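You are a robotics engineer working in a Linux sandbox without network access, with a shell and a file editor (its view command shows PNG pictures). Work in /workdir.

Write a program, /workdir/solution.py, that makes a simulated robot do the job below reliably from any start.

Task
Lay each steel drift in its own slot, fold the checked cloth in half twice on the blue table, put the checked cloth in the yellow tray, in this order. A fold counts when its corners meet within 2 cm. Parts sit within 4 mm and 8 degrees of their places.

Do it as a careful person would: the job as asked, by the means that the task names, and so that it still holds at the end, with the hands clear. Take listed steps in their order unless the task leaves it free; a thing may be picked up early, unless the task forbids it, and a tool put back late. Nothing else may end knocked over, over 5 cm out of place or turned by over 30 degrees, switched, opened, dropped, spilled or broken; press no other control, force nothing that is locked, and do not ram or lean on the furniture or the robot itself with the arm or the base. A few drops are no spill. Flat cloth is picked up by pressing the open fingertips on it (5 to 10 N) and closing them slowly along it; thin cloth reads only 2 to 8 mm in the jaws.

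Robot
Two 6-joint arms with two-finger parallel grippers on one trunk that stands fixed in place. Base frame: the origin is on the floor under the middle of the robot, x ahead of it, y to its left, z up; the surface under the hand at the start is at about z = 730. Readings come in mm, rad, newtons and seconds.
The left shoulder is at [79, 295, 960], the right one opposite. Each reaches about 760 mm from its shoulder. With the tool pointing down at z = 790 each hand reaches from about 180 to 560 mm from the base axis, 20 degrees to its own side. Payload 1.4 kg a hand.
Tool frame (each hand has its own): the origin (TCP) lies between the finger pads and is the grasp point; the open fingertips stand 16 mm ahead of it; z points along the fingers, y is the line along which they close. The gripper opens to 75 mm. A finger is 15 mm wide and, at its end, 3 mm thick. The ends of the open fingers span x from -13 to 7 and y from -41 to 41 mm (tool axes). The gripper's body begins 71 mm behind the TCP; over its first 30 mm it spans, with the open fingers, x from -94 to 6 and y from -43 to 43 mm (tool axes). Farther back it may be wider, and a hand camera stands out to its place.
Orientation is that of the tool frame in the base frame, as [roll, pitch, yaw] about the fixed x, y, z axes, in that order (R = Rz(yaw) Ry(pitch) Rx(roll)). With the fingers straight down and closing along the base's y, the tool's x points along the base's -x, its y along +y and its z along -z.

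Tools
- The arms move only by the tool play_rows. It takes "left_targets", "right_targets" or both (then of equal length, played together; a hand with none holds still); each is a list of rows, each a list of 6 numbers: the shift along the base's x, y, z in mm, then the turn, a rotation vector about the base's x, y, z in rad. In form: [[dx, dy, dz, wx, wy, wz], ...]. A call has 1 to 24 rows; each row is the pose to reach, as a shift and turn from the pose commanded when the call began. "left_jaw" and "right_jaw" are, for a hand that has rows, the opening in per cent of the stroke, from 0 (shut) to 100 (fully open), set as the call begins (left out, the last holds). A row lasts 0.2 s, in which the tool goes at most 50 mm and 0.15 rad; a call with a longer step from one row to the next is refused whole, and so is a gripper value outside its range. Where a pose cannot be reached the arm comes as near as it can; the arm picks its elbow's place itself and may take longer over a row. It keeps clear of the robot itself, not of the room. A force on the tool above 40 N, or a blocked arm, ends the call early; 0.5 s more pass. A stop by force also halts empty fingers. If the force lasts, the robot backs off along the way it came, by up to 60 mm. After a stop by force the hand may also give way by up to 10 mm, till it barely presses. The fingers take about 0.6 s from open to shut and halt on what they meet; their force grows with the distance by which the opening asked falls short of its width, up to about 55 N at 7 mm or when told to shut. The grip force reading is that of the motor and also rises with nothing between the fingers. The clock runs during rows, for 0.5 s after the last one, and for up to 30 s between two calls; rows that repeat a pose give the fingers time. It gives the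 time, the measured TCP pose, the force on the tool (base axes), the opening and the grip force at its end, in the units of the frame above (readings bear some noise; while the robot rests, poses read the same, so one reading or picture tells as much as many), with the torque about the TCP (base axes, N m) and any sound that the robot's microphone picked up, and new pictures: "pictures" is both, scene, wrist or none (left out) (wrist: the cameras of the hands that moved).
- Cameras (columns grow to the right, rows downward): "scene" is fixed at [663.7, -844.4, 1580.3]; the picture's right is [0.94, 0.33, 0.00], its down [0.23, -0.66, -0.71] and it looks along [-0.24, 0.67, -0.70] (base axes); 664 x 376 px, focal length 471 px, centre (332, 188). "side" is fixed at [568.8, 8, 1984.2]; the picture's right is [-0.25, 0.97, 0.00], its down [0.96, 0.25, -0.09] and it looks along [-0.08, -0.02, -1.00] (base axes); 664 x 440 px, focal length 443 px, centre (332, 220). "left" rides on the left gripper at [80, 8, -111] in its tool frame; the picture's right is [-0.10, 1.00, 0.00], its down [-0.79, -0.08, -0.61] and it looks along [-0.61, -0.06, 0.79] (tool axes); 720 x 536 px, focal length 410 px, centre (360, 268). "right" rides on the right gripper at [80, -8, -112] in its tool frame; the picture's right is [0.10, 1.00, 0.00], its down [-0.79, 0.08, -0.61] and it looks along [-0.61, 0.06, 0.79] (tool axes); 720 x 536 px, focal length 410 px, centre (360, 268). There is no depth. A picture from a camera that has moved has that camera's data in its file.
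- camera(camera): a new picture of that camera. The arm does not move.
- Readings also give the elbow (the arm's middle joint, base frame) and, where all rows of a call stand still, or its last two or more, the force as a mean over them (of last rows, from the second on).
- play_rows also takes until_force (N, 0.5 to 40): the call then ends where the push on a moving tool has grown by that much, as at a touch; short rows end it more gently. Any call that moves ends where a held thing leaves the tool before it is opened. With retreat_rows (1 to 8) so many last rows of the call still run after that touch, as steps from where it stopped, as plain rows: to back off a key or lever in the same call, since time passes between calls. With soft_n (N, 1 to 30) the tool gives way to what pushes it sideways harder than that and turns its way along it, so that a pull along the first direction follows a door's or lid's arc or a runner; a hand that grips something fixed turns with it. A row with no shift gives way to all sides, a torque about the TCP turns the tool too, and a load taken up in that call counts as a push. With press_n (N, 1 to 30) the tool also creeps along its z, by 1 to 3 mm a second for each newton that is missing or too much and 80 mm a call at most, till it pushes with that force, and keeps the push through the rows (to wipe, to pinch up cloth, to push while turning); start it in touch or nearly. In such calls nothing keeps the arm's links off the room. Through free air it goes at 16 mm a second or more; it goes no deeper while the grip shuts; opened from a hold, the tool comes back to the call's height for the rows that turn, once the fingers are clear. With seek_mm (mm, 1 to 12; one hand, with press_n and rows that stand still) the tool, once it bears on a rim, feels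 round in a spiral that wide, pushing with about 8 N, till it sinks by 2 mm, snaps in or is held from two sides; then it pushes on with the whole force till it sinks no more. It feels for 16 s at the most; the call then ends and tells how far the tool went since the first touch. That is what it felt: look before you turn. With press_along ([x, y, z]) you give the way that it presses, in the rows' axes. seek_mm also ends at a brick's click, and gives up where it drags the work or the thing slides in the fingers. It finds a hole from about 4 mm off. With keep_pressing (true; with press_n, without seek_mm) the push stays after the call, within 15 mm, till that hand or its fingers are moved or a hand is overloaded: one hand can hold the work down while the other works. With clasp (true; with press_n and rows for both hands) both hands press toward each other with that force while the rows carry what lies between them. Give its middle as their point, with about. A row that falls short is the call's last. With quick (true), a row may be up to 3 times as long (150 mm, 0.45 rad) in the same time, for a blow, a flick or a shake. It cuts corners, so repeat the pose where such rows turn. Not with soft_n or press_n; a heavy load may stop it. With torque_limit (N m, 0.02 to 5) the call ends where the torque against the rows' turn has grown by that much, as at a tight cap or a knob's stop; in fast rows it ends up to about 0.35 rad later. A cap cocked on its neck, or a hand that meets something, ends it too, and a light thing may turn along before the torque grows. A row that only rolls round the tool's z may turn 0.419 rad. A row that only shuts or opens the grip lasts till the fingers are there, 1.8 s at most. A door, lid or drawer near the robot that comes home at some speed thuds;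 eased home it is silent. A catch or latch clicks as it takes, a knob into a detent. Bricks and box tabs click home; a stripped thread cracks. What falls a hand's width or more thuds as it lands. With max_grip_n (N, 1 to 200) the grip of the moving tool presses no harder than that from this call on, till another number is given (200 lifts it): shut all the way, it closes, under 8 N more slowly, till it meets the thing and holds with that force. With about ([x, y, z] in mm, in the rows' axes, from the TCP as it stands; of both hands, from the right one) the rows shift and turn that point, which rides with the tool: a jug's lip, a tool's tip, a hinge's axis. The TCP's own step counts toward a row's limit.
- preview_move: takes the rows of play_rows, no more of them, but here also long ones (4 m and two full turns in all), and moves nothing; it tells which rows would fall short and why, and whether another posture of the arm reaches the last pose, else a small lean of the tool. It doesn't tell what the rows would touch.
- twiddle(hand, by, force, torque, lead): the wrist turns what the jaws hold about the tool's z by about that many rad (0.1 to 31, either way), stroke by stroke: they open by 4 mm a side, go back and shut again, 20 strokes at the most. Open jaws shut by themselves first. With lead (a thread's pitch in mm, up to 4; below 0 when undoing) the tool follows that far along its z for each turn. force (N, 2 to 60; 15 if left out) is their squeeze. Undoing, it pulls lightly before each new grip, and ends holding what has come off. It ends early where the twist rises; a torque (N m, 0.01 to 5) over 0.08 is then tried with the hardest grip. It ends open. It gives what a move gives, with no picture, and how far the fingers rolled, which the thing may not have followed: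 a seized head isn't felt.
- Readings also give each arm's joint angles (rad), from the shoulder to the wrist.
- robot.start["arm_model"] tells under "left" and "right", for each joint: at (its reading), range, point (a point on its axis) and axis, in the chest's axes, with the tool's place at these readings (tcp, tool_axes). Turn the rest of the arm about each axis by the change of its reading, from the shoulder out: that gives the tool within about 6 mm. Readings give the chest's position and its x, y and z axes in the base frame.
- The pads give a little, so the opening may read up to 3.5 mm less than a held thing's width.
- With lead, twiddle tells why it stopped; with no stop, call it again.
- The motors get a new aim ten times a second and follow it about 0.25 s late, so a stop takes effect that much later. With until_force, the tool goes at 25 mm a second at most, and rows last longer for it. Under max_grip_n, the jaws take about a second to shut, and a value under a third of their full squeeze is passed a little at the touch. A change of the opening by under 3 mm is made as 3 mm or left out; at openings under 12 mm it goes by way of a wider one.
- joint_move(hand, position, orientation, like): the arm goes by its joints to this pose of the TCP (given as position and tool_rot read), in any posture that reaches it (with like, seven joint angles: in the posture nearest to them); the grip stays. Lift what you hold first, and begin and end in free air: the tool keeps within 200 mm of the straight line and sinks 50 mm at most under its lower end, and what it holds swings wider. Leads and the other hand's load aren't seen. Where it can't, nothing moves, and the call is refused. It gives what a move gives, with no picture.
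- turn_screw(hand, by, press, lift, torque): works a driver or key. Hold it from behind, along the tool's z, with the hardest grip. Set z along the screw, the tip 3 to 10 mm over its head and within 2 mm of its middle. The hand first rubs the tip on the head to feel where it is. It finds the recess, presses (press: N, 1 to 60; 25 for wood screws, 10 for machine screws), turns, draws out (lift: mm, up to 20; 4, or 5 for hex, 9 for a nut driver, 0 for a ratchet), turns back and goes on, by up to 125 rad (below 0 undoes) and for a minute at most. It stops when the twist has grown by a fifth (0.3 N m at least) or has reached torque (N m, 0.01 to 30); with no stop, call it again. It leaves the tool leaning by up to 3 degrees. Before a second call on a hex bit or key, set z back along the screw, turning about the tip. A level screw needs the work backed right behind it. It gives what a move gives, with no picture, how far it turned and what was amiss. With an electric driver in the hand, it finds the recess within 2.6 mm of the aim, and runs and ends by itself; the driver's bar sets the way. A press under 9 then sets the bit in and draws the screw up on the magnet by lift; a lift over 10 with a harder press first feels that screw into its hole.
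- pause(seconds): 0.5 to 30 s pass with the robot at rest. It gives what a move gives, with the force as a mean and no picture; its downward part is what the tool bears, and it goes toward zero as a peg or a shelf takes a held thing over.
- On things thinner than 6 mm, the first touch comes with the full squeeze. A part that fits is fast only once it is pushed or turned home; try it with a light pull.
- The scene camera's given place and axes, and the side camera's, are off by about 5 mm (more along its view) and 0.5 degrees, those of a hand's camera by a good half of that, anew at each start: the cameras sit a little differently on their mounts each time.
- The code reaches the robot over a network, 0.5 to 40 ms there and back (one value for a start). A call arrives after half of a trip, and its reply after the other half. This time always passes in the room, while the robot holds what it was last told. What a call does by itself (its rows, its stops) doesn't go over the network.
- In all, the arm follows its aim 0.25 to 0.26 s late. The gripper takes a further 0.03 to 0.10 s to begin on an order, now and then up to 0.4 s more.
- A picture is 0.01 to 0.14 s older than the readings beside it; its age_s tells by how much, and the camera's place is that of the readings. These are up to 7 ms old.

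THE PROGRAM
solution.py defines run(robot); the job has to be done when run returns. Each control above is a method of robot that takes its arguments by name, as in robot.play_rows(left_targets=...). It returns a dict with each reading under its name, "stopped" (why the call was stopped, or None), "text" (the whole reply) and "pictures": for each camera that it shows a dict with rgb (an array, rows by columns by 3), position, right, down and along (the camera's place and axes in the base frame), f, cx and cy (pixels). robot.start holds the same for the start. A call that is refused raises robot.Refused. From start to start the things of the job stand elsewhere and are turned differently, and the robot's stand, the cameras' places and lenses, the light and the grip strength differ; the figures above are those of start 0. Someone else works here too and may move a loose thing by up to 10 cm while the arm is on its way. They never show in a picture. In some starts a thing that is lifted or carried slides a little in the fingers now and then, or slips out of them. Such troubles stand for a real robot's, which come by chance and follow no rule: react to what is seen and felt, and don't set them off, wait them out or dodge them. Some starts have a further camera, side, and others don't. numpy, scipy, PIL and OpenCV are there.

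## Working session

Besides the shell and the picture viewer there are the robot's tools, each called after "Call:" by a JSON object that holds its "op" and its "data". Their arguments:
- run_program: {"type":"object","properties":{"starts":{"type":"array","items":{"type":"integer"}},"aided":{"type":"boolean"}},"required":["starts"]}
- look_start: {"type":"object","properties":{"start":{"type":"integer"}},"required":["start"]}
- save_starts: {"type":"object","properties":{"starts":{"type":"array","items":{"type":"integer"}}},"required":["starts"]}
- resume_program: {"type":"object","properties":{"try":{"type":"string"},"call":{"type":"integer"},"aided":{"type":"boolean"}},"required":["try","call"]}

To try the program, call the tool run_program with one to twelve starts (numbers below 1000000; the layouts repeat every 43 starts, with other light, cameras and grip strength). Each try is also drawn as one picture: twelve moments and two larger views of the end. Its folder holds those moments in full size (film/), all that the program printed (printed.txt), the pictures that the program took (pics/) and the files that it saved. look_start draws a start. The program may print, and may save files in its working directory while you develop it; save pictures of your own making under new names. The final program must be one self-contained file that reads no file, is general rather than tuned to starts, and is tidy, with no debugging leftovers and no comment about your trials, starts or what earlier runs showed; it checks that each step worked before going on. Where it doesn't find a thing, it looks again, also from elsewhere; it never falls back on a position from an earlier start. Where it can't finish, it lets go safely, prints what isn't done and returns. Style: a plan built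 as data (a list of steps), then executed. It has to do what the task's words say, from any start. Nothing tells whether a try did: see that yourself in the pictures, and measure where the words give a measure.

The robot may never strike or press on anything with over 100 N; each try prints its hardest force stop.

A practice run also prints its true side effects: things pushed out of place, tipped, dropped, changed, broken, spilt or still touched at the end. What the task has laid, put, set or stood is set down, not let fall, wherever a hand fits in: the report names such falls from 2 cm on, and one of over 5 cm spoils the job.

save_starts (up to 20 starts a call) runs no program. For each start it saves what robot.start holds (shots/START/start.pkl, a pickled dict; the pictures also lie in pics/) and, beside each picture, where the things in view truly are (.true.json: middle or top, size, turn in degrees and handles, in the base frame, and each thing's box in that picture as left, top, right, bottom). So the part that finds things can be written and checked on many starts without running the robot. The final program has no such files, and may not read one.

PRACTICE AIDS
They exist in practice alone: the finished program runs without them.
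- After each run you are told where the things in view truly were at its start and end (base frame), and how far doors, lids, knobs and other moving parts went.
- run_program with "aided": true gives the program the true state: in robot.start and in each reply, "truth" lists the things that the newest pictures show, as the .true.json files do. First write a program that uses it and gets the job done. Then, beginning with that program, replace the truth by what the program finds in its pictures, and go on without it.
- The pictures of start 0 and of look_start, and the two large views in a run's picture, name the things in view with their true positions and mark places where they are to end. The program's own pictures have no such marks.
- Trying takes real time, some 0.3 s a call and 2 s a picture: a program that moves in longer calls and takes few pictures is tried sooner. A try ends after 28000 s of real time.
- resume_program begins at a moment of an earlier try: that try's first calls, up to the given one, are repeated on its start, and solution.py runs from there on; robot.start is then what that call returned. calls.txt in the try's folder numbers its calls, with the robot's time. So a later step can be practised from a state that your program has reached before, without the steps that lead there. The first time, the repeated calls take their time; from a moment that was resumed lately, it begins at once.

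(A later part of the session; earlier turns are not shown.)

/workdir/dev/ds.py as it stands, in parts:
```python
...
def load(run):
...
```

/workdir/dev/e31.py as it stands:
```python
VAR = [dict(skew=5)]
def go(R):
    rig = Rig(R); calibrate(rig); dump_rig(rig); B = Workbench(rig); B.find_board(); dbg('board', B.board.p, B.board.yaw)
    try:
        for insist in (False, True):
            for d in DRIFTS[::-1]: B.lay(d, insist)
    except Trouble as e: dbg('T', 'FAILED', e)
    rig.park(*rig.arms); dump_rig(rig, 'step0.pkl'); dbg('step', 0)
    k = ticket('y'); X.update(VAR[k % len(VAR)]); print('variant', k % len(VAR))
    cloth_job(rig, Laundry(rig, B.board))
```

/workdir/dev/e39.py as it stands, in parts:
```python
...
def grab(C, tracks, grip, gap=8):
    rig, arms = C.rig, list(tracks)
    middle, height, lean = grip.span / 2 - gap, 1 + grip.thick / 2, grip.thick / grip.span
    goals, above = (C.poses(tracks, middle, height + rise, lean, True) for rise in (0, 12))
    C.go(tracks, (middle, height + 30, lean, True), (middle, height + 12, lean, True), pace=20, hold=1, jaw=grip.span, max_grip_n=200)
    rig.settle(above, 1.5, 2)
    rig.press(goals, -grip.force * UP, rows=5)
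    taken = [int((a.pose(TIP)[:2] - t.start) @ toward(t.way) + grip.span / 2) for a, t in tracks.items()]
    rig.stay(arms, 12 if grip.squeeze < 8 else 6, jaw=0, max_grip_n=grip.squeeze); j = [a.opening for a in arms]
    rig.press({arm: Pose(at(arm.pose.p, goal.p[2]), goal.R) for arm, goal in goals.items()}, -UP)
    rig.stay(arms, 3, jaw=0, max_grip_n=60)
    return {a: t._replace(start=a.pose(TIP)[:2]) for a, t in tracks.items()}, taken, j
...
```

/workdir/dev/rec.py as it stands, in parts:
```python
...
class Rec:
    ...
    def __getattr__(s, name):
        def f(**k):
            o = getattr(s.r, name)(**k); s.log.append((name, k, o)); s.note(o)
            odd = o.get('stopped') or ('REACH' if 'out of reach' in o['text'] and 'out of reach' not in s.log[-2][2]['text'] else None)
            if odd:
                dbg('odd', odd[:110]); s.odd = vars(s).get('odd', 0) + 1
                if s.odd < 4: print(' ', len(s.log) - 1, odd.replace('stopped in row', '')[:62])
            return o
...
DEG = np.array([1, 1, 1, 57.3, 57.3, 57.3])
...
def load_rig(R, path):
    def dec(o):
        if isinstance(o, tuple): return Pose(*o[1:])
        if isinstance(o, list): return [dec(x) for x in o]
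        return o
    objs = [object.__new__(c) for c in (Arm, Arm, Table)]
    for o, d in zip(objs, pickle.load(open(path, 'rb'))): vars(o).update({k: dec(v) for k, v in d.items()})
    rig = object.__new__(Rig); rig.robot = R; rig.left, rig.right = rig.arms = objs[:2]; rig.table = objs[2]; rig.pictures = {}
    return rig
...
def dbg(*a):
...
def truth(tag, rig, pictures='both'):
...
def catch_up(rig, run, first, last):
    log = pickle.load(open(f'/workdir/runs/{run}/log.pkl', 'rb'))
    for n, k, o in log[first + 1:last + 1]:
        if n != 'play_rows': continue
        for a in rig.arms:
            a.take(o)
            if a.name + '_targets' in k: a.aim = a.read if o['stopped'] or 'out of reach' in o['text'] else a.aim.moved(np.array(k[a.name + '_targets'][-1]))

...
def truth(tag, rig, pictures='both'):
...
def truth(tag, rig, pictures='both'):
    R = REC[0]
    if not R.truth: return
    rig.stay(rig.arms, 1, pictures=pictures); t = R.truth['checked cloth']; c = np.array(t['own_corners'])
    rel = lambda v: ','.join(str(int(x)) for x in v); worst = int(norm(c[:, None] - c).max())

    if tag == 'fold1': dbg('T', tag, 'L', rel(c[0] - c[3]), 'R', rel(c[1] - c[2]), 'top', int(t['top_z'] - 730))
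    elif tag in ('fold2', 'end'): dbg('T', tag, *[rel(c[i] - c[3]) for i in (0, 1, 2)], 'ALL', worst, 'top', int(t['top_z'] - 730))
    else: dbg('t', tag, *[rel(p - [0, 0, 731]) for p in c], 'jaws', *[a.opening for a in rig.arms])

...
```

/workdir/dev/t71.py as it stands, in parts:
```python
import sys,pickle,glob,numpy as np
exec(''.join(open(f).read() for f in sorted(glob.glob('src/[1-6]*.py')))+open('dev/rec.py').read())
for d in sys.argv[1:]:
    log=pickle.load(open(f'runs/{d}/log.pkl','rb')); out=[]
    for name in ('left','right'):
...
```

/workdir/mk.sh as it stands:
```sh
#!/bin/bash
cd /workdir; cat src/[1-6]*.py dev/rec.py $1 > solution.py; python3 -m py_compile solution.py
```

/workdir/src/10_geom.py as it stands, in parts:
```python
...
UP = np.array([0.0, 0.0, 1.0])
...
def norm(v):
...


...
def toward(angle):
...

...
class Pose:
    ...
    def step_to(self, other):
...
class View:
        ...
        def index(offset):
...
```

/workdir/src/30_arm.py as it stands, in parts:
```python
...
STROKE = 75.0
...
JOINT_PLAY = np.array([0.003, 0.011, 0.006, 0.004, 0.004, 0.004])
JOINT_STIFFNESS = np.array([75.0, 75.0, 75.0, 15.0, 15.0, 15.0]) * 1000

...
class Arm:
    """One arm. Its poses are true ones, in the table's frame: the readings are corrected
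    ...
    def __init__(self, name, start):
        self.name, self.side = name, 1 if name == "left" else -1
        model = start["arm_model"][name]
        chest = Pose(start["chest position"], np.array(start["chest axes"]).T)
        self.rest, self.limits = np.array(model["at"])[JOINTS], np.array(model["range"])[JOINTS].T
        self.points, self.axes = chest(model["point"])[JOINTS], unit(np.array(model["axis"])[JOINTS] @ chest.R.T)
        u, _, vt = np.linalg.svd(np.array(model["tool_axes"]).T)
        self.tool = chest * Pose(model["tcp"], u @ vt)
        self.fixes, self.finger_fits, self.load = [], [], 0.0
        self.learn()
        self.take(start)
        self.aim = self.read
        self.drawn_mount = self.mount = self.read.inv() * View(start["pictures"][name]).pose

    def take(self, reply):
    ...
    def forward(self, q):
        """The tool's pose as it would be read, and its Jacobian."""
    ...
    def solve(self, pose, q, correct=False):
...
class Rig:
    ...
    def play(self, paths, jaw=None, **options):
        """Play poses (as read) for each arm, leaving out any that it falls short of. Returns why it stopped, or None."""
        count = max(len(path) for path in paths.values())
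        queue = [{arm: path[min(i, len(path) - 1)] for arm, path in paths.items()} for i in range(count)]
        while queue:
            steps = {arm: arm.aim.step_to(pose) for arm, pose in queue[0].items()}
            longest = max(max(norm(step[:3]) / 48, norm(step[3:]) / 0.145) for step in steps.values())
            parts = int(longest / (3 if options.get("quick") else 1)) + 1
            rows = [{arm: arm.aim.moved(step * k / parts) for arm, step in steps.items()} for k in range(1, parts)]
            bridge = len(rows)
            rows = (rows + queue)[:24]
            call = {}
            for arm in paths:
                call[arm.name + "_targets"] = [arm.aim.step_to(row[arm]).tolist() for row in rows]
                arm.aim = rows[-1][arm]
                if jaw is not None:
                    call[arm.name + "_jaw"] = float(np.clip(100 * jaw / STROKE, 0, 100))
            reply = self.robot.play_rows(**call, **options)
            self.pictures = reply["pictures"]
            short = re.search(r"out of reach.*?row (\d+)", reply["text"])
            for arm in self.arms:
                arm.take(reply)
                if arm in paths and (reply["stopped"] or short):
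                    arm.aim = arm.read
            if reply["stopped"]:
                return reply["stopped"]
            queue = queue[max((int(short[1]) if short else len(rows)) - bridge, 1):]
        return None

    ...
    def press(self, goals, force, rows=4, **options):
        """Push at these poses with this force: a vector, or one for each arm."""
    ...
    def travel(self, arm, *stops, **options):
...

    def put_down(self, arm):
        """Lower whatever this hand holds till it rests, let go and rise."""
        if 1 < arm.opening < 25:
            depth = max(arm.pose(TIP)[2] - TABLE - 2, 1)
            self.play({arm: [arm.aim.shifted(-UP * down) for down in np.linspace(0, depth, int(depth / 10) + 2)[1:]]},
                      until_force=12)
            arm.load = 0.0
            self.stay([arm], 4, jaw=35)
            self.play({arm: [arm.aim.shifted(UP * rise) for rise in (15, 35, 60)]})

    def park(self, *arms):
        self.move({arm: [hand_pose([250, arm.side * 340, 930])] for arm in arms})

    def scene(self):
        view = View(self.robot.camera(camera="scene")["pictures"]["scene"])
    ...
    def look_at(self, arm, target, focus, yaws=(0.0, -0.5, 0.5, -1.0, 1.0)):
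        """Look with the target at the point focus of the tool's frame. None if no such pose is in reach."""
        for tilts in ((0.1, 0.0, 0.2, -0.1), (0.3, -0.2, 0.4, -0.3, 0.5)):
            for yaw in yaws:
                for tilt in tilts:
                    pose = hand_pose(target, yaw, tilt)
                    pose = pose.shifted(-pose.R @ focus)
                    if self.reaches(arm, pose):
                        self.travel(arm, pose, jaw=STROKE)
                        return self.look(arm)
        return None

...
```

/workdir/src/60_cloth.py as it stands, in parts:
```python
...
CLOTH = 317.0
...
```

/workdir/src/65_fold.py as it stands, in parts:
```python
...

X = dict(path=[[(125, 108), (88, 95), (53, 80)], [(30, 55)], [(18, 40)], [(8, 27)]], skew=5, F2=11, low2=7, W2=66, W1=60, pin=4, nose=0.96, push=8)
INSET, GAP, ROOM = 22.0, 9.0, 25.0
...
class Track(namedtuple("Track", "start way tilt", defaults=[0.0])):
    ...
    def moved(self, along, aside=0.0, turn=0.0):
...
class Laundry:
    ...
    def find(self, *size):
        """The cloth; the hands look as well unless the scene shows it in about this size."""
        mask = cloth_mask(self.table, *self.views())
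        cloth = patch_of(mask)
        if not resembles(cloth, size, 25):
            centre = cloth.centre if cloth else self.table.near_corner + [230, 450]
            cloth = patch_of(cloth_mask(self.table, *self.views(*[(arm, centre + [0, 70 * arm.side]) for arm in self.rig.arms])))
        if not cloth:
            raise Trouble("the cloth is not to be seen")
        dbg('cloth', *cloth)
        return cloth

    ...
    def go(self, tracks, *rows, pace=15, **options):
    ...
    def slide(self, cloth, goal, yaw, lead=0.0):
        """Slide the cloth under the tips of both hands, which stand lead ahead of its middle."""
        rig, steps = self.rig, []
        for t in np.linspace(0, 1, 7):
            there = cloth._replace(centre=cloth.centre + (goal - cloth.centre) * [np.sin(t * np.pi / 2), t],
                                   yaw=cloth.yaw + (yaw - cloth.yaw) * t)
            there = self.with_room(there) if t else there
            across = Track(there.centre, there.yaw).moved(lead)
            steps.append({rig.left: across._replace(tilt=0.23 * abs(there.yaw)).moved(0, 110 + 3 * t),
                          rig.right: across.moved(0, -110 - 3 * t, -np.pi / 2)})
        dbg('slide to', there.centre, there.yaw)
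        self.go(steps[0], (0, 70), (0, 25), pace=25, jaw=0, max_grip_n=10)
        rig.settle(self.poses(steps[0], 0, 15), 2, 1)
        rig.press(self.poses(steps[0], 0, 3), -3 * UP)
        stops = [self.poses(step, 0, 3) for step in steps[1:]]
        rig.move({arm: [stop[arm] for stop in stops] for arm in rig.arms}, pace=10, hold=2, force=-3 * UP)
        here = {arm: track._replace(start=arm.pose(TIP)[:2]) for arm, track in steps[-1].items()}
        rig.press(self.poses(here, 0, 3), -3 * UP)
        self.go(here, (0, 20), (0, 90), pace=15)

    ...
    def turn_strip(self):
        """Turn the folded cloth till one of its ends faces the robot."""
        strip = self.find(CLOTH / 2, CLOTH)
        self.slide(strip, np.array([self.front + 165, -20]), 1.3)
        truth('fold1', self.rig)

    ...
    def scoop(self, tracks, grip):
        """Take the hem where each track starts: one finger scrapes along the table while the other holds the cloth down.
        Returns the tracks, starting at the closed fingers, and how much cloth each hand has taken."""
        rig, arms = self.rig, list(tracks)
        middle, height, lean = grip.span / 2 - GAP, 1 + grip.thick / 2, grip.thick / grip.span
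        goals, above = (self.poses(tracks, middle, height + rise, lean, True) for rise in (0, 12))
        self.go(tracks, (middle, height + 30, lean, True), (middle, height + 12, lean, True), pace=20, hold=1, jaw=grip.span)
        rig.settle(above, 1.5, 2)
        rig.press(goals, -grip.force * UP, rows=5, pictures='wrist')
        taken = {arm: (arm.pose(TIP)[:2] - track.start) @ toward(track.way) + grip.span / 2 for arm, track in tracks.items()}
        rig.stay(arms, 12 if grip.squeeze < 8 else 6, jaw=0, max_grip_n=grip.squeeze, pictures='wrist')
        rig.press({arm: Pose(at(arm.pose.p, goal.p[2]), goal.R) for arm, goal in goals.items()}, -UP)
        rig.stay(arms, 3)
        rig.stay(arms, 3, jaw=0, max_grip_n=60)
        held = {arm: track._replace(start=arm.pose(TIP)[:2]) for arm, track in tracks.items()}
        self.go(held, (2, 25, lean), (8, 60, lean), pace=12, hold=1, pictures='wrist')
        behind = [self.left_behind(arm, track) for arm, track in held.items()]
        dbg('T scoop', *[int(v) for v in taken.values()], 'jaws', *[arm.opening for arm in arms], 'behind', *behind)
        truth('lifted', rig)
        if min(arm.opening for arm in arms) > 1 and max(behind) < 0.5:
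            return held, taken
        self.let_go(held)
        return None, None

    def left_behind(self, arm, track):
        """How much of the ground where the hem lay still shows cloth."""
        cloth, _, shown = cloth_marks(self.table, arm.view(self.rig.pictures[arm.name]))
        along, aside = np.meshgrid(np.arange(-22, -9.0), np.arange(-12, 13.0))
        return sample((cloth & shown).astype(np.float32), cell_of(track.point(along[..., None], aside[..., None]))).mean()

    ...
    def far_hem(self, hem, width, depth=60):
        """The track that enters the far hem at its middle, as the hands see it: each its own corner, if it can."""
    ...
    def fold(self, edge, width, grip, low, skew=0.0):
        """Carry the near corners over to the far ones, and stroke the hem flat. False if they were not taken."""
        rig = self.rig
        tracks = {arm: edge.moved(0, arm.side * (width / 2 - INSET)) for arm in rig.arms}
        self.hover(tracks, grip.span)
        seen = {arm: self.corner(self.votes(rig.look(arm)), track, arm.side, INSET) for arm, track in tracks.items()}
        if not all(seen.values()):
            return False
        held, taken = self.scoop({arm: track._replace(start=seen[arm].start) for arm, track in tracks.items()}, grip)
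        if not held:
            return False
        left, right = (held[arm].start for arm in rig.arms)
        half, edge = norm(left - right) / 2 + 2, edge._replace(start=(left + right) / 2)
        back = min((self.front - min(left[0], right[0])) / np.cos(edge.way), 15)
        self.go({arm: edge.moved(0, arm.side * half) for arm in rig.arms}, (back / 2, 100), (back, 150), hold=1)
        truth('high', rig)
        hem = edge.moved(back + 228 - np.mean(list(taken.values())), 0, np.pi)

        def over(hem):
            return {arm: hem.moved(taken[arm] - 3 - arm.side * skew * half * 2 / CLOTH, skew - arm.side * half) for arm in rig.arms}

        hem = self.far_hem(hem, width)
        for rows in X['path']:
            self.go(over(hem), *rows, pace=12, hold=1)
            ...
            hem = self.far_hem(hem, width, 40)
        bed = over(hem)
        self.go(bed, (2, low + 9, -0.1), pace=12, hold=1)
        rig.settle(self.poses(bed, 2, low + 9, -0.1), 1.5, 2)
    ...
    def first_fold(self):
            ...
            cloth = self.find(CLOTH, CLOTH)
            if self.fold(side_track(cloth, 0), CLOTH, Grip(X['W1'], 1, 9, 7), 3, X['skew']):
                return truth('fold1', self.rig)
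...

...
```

```bash
cd /workdir; cat > dev/t72.py <<'E'
import sys,pickle,glob,numpy as np
exec(''.join(open(f).read() for f in sorted(glob.glob('src/[1-6]*.py')))+open('dev/rec.py').read())
for d in sys.argv[1:]:
    log=pickle.load(open(f'runs/{d}/log.pkl','rb')); arms=[Arm(n,log[0][2]) for n in ('left','right')]; seg={a:[] for a in arms}; print('==',d)
    def flush():
        print('     ',*[f'{a.name[0]} n={len(seg[a])} {np.median(seg[a],0)*DEG if seg[a] else ""}' for a in arms])
        for a in arms: seg[a]=[]
    for i,(n,k,o) in enumerate(log):
        if n!='play_rows': continue
        odd=o['stopped'] or 'out of reach' in o['text']
        for a in arms:
            a.take(o)
            if a.name+'_targets' not in k: continue
            T=k[a.name+'_targets']; a.aim=a.read if odd else a.aim.moved(np.array(T[-1]))
            if not odd and a.read.p[2]>790 and a.opening>20 and norm(T[-1][:3])>30: seg[a].append(a.aim.step_to(a.read))
        if odd:
            flush(); t=o['text']; print(i,[x[:-8] for x in k if 'targets' in x],(o['stopped'] or t[t.index('out of reach')-60:][:330]))
    flush()
E
python3 dev/t72.py 098_start{8,5,33,26} | cut -c1-420
```

```text
== 098_start8
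      l n=23 [ 0.52 -0.12 -2.88 -0.08  0.27  0.08] r n=6 [-0.79 -0.01  1.62 -0.11 -0.11  0.05]
95 ['left'] stopped in row 8 (left hand): the arm was blocked; the commanded pose is now the measured one
      l n=41 [ 6.45  1.78  4.02  0.68 -0.78  0.08] r n=5 [-0.1  -1.05  1.96  0.01 -0.06  0.19]
366 ['left', 'right'] 567, -0.81]
right_elbow: [309.0, -181.0, 1025.0]
right hand out of reach, approached as far as the arm can: row 23 (row 23: the arm would meet the other arm; short by 5.0 mm and 0.035 rad)
left joints allow a turn about the tool's z of: [0.0, -1.745]
right joints allow a turn about the tool's z of: [0.524, 0.0]
chest position: [
      l n=0  r n=0 
367 ['left', 'right'] 69, -0.817]
right_elbow: [309.0, -178.9, 1022.8]
right hand out of reach, approached as far as the arm can: row 1 (row 1: the arm would meet the other arm; short by 28.0 mm and 0.105 rad)
left joints allow a turn about the tool's z of: [0.175, -1.571]
right joints allow a turn about the tool's z of: [0.524, 0.0]
chest position: 
      l n=0  r n=0 
368 ['left', 'right'] 69, -0.829]
right_elbow: [309.2, -178.9, 1020.8]
right hand out of reach, approached as far as the arm can: row 1 (row 1: the arm would meet the other arm; short by 26.0 mm and 0.105 rad)
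left joints allow a turn about the tool's z of: [2.618, -1.571]
right joints allow a turn about the tool's z of: [0.349, 0.0]
chest position: 
      l n=0  r n=0 
369 ['left', 'right'] 73, -0.852]
right_elbow: [309.1, -177.0, 1015.8]
right hand out of reach, approached as far as the arm can: row 1 (row 1: the arm would meet the other arm; short by 21.0 mm and 0.07 rad)
left joints allow a turn about the tool's z of: [2.443, -1.571]
right joints allow a turn about the tool's z of: [0.349, 0.0]
chest position: [
      l n=0  r n=0 
371 ['left', 'right']  1.717, 0.407]
left_elbow: [237.9, 154.0, 1118.9]
left hand out of reach, approached as far as the arm can: row 1 (row 1: the arm would meet the other arm; short by 9.0 mm and 0.017 rad)
right_position: [622.5, -58.1, 750.5]
right_tool_rot: [-2.747, 0.284, -1.698]
right_ft_force: [1.1, -0.2, 10.5]
right_wrist_torque: [-0.13, 0.0
      l n=0  r n=0 
372 ['left', 'right'] 8, 1.672, 0.4]
left_elbow: [229.0, 161.9, 1135.0]
left hand out of reach, approached as far as the arm can: row 7 (row 7: the arm would meet the other arm; short by 5.0 mm and 0.0 rad)
right_position: [583.8, -72.4, 761.9]
right_tool_rot: [-2.885, 0.264, -1.728]
right_ft_force: [-1.9, -0.9, -0.5]
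right_wrist_torque: [0.02, -0.02
      l n=0  r n=0 
373 ['left', 'right'] 6, 1.672, 0.4]
left_elbow: [228.1, 161.9, 1135.1]
left hand out of reach, approached as far as the arm can: row 1 (row 1: the arm would meet the other arm; short by 27.0 mm and 0.07 rad)
right_position: [602.9, -65.6, 805.4]
right_tool_rot: [-2.794, 0.304, -1.712]
right_ft_force: [2.1, 2.0, -0.5]
right_wrist_torque: [0.03, 0.03,
      l n=7 [ 0.06 -3.65  7.87 -0.49 -0.6  -0.16] r n=13 [ 5.2  -1.28 10.39 -0.83 -0.58 -0.2 ]
453 ['right'] stopped in row 4 (right hand): the force on the tool passed its limit at 40 N (the readings are from after the stop); the commanded pose is now the measured one
      l n=0  r n=2 [-0.97  0.22 -4.08 -0.1   0.29  0.45]
== 098_start5
      l n=13 [ 0.97  0.29  1.34  0.17 -0.35  0.11] r n=6 [-0.73  0.21  2.   -0.02  0.15  0.06]
43 ['left'] stopped in row 14 (left hand): the held thing left the tool; the commanded pose is now the measured one
      l n=17 [-1.23  0.05 -2.42  0.2   0.31 -0.06] r n=0 
139 ['left'] stopped in row 4 (left hand): the held thing left the tool; the commanded pose is now the measured one
      l n=19 [-0.18  0.61  0.    0.08 -0.02  0.09] r n=16 [ 2.4  -3.48  1.13 -0.23 -0.22  0.11]
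== 098_start33
      l n=30 [ 0.11 -0.16 -0.46 -0.22  0.19  0.1 ] r n=6 [ 0.17 -0.13  1.68 -0.17  0.16 -0.22]
93 ['left'] stopped in row 4 (left hand): the held thing left the tool; the commanded pose is now the measured one
      l n=26 [-0.87  0.16 -4.81 -0.01  0.33 -0.06] r n=6 [-2.07  0.18  1.07 -0.23  0.01 -0.27]
255 ['left', 'right'] stopped in row 4 (right hand): the force on the tool passed its limit at 40 N (the readings are from after the stop); the commanded pose is now the measured one
      l n=2 [-1.4   0.62 -5.97  0.22  0.59 -0.16] r n=10 [ 0.35 -0.91 -0.5   0.13  0.12  0.11]
== 098_start26
      l n=45 [-0.63  0.14  0.35  0.14  0.15 -0.05] r n=18 [-0.87 -0.03  1.42 -0.19  0.08 -0.07]
236 ['left', 'right'] 1.216, -1.278]
left_elbow: [231.9, 166.7, 1135.0]
left hand out of reach, approached as far as the arm can: row 7 (row 7: the arm would meet the other arm; short by 16.0 mm and 0.0 rad)
right_position: [319.3, -69.9, 780.2]
right_tool_rot: [-3.103, 0.4, -2.098]
right_ft_force: [1.7, -12.9, 4.9]
right_wrist_torque: [1.32, 0.1, -0
      l n=0  r n=0 
237 ['left', 'right'] stopped in row 1 (left hand): the arm was blocked (hand on the other arm); the commanded pose is now the measured one
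      l n=0  r n=0 
238 ['left', 'right'] 1.234, -1.225]
left_elbow: [240.1, 157.9, 1121.0]
left hand out of reach, approached as far as the arm can: row 2 (row 2: the arm would meet the other arm; short by 5.0 mm and 0.017 rad)
right_position: [318.8, -75.7, 764.7]
right_tool_rot: [-3.084, 0.387, -2.119]
right_ft_force: [2.3, -12.0, 3.7]
right_wrist_torque: [1.2, 0.09,
      l n=0  r n=0 
239 ['left', 'right'] 1.234, -1.227]
left_elbow: [240.1, 157.9, 1121.0]
left hand out of reach, approached as far as the arm can: row 1 (row 1: the arm would meet the other arm; short by 40.0 mm and 0.105 rad)
right_position: [318.7, -75.7, 764.6]
right_tool_rot: [-3.084, 0.386, -2.119]
right_ft_force: [0.4, -11.4, 3.6]
right_wrist_torque: [1.22, -0.
      l n=0  r n=0 
240 ['left', 'right'] 1.236, -1.227]
left_elbow: [240.1, 157.9, 1121.0]
left hand out of reach, approached as far as the arm can: row 1 (row 1: the arm would meet the other arm; short by 40.0 mm and 0.105 rad)
right_position: [318.7, -75.8, 764.5]
right_tool_rot: [-3.084, 0.386, -2.119]
right_ft_force: [0.0, -11.2, 3.9]
right_wrist_torque: [1.16, -0.
      l n=0  r n=0 
241 ['left', 'right'] stopped in row 1 (left hand): the arm was blocked (hand on the other arm); the commanded pose is now the measured one
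      l n=0  r n=0 
242 ['left', 'right'] stopped in row 6 (right hand): the force on the tool passed its limit at 40 N (the readings are from after the stop) (hand on the other arm); the commanded pose is now the measured one
      l n=5 [ 0.16 -6.98 -2.47 -0.37 -1.9   0.6 ] r n=5 [-4.88  1.29 -1.09  0.81  0.64  1.19]
266 ['left', 'right']  1.175, -1.26]
left_elbow: [221.2, 176.8, 1151.0]
left hand out of reach, approached as far as the arm can: row 6 (row 6: the arm would meet the other arm; short by 20.0 mm and 0.0 rad)
right_position: [314.4, -68.0, 781.4]
right_tool_rot: [3.141, 0.405, -2.002]
right_ft_force: [-1.2, -12.5, 3.5]
right_wrist_torque: [1.33, -0.03
      l n=0  r n=0 
267 ['left', 'right'] , 1.18, -1.26]
left_elbow: [221.2, 176.8, 1151.0]
left hand out of reach, approached as far as the arm can: row 1 (row 1: the arm would meet the other arm; short by 30.0 mm and 0.052 rad)
right_position: [314.4, -69.2, 780.2]
right_tool_rot: [-3.136, 0.402, -2.004]
right_ft_force: [-0.7, -13.9, 4.4]
right_wrist_torque: [1.48, -0
      l n=0  r n=0 
268 ['left', 'right'] , 1.18, -1.26]
left_elbow: [221.2, 176.8, 1151.0]
left hand out of reach, approached as far as the arm can: row 1 (row 1: the arm would meet the other arm; short by 46.0 mm and 0.07 rad)
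right_position: [314.4, -69.2, 780.2]
right_tool_rot: [-3.136, 0.402, -2.004]
right_ft_force: [0.6, -12.8, 3.4]
right_wrist_torque: [1.52, -0.0
      l n=0  r n=0 
269 ['left', 'right'] 1.203, -1.262]
left_elbow: [221.2, 176.8, 1151.0]
left hand out of reach, approached as far as the arm can: row 1 (row 1: the arm would meet the other arm; short by 48.0 mm and 0.07 rad)
right_position: [316.1, -66.0, 777.3]
right_tool_rot: [-3.129, 0.417, -1.998]
right_ft_force: [-0.6, -16.2, 5.6]
right_wrist_torque: [1.8, 0.03
      l n=0  r n=0 
270 ['left', 'right'] 1.204, -1.262]
left_elbow: [221.2, 176.8, 1151.0]
left hand out of reach, approached as far as the arm can: row 1 (row 1: the arm would meet the other arm; short by 49.0 mm and 0.07 rad)
right_position: [316.2, -65.9, 777.0]
right_tool_rot: [-3.129, 0.417, -1.998]
right_ft_force: [0.6, -13.9, 5.3]
right_wrist_torque: [1.7, 0.1, 
      l n=0  r n=0 
271 ['left', 'right'] 1.204, -1.262]
left_elbow: [221.2, 176.8, 1151.0]
left hand out of reach, approached as far as the arm can: row 1 (row 1: the arm would meet the other arm; short by 45.0 mm and 0.07 rad)
right_position: [316.2, -65.8, 777.0]
right_tool_rot: [-3.129, 0.417, -1.998]
right_ft_force: [1.7, -14.5, 5.6]
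right_wrist_torque: [1.69, 0.11
      l n=0  r n=0 
272 ['left', 'right'] 1.204, -1.262]
left_elbow: [221.2, 176.8, 1151.0]
left hand out of reach, approached as far as the arm can: row 1 (row 1: the arm would meet the other arm; short by 32.0 mm and 0.052 rad)
right_position: [316.1, -65.8, 777.0]
right_tool_rot: [-3.129, 0.417, -1.998]
right_ft_force: [0.7, -15.3, 4.9]
right_wrist_torque: [1.67, 0.0
      l n=0  r n=0 
273 ['left', 'right'] 1.204, -1.262]
left_elbow: [221.2, 176.8, 1151.0]
left hand out of reach, approached as far as the arm can: row 1 (row 1: the arm would meet the other arm; short by 35.0 mm and 0.052 rad)
right_position: [316.1, -65.8, 776.9]
right_tool_rot: [-3.129, 0.417, -1.998]
right_ft_force: [2.0, -15.3, 4.7]
right_wrist_torque: [1.69, 0.0
      l n=0  r n=0 
274 ['left', 'right'] 1.204, -1.262]
left_elbow: [221.0, 176.0, 1151.0]
left hand out of reach, approached as far as the arm can: row 1 (row 1: the arm would meet the other arm; short by 33.0 mm and 0.052 rad)
right_position: [316.0, -65.8, 776.9]
right_tool_rot: [-3.129, 0.417, -1.998]
right_ft_force: [0.6, -14.3, 5.6]
right_wrist_torque: [1.67, 0.1
      l n=0  r n=0 
275 ['left', 'right'] 1.204, -1.262]
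left_elbow: [221.0, 176.0, 1151.0]
left hand out of reach, approached as far as the arm can: row 1 (row 1: the arm would meet the other arm; short by 32.0 mm and 0.052 rad)
right_position: [316.0, -65.8, 776.9]
right_tool_rot: [-3.129, 0.417, -1.998]
right_ft_force: [0.9, -15.0, 4.7]
right_wrist_torque: [1.67, 0.1
      l n=0  r n=0 
276 ['left', 'right'] 1.204, -1.262]
left_elbow: [221.0, 176.0, 1151.0]
left hand out of reach, approached as far as the arm can: row 1 (row 1: the arm would meet the other arm; short by 32.0 mm and 0.052 rad)
right_position: [316.0, -65.8, 776.8]
right_tool_rot: [-3.129, 0.417, -1.998]
right_ft_force: [1.0, -15.1, 5.2]
right_wrist_torque: [1.67, 0.0
      l n=0  r n=0 
277 ['left', 'right'] 1.239, -1.276]
left_elbow: [221.1, 177.1, 1150.1]
left hand out of reach, approached as far as the arm can: row 1 (row 1: the arm would meet the other arm; short by 34.0 mm and 0.052 rad)
right_position: [316.3, -58.4, 771.6]
right_tool_rot: [-3.126, 0.438, -2.002]
right_ft_force: [1.8, -17.7, 7.0]
right_wrist_torque: [1.94, 0.1
      l n=0  r n=0 
278 ['left', 'right'] 1.237, -1.276]
left_elbow: [221.1, 177.1, 1150.1]
left hand out of reach, approached as far as the arm can: row 1 (row 1: the arm would meet the other arm; short by 36.0 mm and 0.052 rad)
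right_position: [316.3, -58.4, 771.7]
right_tool_rot: [-3.126, 0.438, -2.002]
right_ft_force: [1.5, -16.0, 5.6]
right_wrist_torque: [1.91, 0.1
      l n=0  r n=0 
279 ['left', 'right']  1.25, -1.281]
left_elbow: [222.1, 177.0, 1150.1]
left hand out of reach, approached as far as the arm can: row 1 (row 1: the arm would meet the other arm; short by 34.0 mm and 0.052 rad)
right_position: [318.1, -54.4, 768.5]
right_tool_rot: [-3.124, 0.455, -1.995]
right_ft_force: [0.2, -17.6, 6.9]
right_wrist_torque: [2.02, 0.0
      l n=0  r n=0 
280 ['left', 'right']  1.25, -1.281]
left_elbow: [222.9, 176.0, 1148.0]
left hand out of reach, approached as far as the arm can: row 1 (row 1: the arm would meet the other arm; short by 16.0 mm and 0.017 rad)
right_position: [316.6, -54.6, 766.7]
right_tool_rot: [-3.126, 0.45, -1.993]
right_ft_force: [1.3, -17.2, 6.3]
right_wrist_torque: [1.99, 0.06
      l n=0  r n=0 
281 ['left', 'right'] 1.255, -1.281]
left_elbow: [223.9, 174.9, 1147.0]
left hand out of reach, approached as far as the arm can: row 1 (row 1: the arm would meet the other arm; short by 36.0 mm and 0.035 rad)
right_position: [316.5, -52.3, 762.4]
right_tool_rot: [-3.122, 0.464, -1.991]
right_ft_force: [1.9, -18.1, 6.9]
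right_wrist_torque: [2.1, 0.1,
      l n=0  r n=0 
282 ['left', 'right']  1.26, -1.274]
left_elbow: [226.1, 170.9, 1143.0]
left hand out of reach, approached as far as the arm can: row 1 (row 1: the arm would meet the other arm; short by 22.0 mm and 0.017 rad)
right_position: [311.4, -55.6, 755.6]
right_tool_rot: [-3.133, 0.443, -1.991]
right_ft_force: [1.4, -19.7, 9.2]
right_wrist_torque: [2.56, 0.0
      l n=0  r n=0 
283 ['left', 'right'] 1.278, -1.267]
left_elbow: [225.0, 169.1, 1142.9]
left hand out of reach, approached as far as the arm can: row 1 (row 1: the arm would meet the other arm; short by 23.0 mm and 0.035 rad)
right_position: [309.7, -57.2, 754.0]
right_tool_rot: [-3.133, 0.44, -1.993]
right_ft_force: [1.8, -19.8, 9.9]
right_wrist_torque: [2.54, 0.11
      l n=0  r n=0 
284 ['left', 'right'] stopped in row 2 (right hand): the force on the tool passed its limit at 40 N (the readings are from after the stop) (hand on the other arm); the commanded pose is now the measured one
      l n=5 [ 0.14 -7.6   0.77  0.31 -2.16  1.69] r n=5 [-2.02  0.98 -1.38  0.48  0.22  0.73]
```

```bash
cd /workdir; python3 - <<'E'
p='src/30_arm.py'; s=open(p).read()
s=s.replace("        self.aim = self.read\n        self.drawn","        self.aim, self.aim_known = self.read, True\n        self.drawn")
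s=s.replace("""                if arm in paths and (reply["stopped"] or short):
                    arm.aim = arm.read
""","""                if reply["stopped"] or short:
                    arm.aim, arm.aim_known = arm.read if arm in paths else arm.aim, False
""")
s=s.replace('''    def put_down(self, arm):''','''    def find_aim(self, *arms):
        """A stop leaves an arm commanded to some pose near its reading: come to that from both sides to learn it."""
        arms, readings = [arm for arm in arms if not arm.aim_known], []
        for way in (0.03, -0.03) * bool(arms):
            self.play({arm: [arm.forward(arm.solve(arm.aim, arm.q)[0] + way * WIGGLE)[0]] * 2 + [arm.aim] * 3 for arm in arms})
            readings.append([arm.q for arm in arms])
        for arm, joints in zip(arms, zip(*readings)):
            dbg('aim', arm.name, arm.aim.step_to(arm.forward(np.mean(joints, 0))[0]) * DEG)
            arm.aim, arm.aim_known = arm.forward(np.mean(joints, 0))[0], True

    def put_down(self, arm):''')
s=s.replace("JOINT_STIFFNESS =","WIGGLE = np.array([0.5, 1.2, -1.2, 0.7, 0.7, 0.7])\nJOINT_STIFFNESS =")
s=s.replace("""930])] for arm in arms})
""","""930])] for arm in arms})
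        self.find_aim(*arms)
""")
s=s.replace("""                        self.travel(arm, pose, jaw=STROKE)
                        return""","""                        self.travel(arm, pose, jaw=STROKE)
                        self.find_aim(arm)
                        return""")
open(p,'w').write(s)

p='src/65_fold.py'; s=open(p).read()
s=s.replace("centre + [0, 70 * arm.side]","centre + [-90, 70 * arm.side]")
s=s.replace("""            steps.append({rig.left: across._replace(tilt=0.23 * abs(there.yaw)).moved(0, 110 + 3 * t),
                          rig.right: across.moved(0, -110 - 3 * t, -np.pi / 2)})""","""            steps.append({near: across._replace(tilt=0.23 * abs(there.yaw)).moved(0, near.side * (110 + 3 * t)),
                          far: across.moved(0, far.side * (110 + 3 * t), far.side * np.pi / 2)})""")
s=s.replace("        rig, steps = self.rig, []\n","        rig, steps = self.rig, []\n        far, near = rig.arms[::-1 if yaw >= 0 else 1]\n")
s=s.replace("self.slide(strip, np.array([self.front + 165, -20]), 1.3)","self.slide(strip, np.array([self.front + 165, -20 * X['m']]), 1.3 * X['m'])")
s=s.replace("        rig.press(goals, -grip.force * UP, rows=5, pictures='wrist')\n","""        for rows in (5, 8, 8):
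            if not rig.press(goals, -grip.force * UP, rows=rows):
                break
""")
s=s.replace("max_grip_n=grip.squeeze, pictures='wrist')","max_grip_n=grip.squeeze)")
s=s.replace("np.meshgrid(np.arange(-22, -9.0), np.arange(-12, 13.0))","np.meshgrid(np.arange(-26, -9.0), np.arange(-25, 26.0))").replace("max(behind) < 0.5","max(behind) < 0.15")
s=s.replace("        if not all(seen.values()):\n","        if not all(seen.values()) or abs(norm(seen[rig.left].start - seen[rig.right].start) + 2 * INSET - width) > 15:\n")
s=s.replace("hem.moved(taken[arm] - 3 - arm.side * skew * half * 2 / CLOTH, skew - arm.side * half)","hem.moved(taken[arm] - 3 - arm.side * skew * half * 2 / CLOTH, skew - arm.side * half)")
s=s.replace("3, X['skew']):","3, X['skew'] * X['m']):")
a=s.index("        for rows in X['path']:"); b=s.index("        bed = over(hem)\n")
s=s[:a]+'''        self.go(over(hem), (125, 108), (92, 95), (58, 80), hold=1)
        truth('spread', rig)
        for last in (False, True):
            before = self.far_hem(hem, width, 40)
            self.go(over(before), (30, 55), (18, 40), (8, 27), pace=12, hold=1)
            hem = self.far_hem(before, width, 35)
            if last or (before.start - hem.start) @ toward(hem.way) < 7:
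                break
            dbg('T dragged')
            self.go(over(hem), (25, 50), (48, 80), hold=1)
'''+s[b:]
s=s.replace("path=[[(125, 108), (88, 95), (53, 80)], [(30, 55)], [(18, 40)], [(8, 27)]], ","m=-1, ")
s=s.replace("edge.moved(back + 228 -","edge.moved(back + 234 -")
open(p,'w').write(s)
p='dev/rec.py'; s=open(p).read()
s=s.replace("    rig = object.__new__(Rig);","    for o in objs[:2]: o.aim_known = getattr(o, 'aim_known', True)\n    rig = object.__new__(Rig);")
s=s.replace("*[rel(c[i] - c[3]) for i in (0, 1, 2)], 'ALL'","*[rel(c[i] - c[3]) for i in (0, 1, 2)], 'XY', int(norm((c[:, None] - c)[..., :2]).max()), 'ALL'")
open(p,'w').write(s)
E
./mk.sh dev/e31.py; python3 -c "import solution"; grep -n "def wrap" -A4 src/10_geom.py
```

```text
46:def wrap(angle, period=2 * np.pi):
47-    return (angle + period / 2) % period - period / 2
48-
49-
50-def at(xy, z):
```

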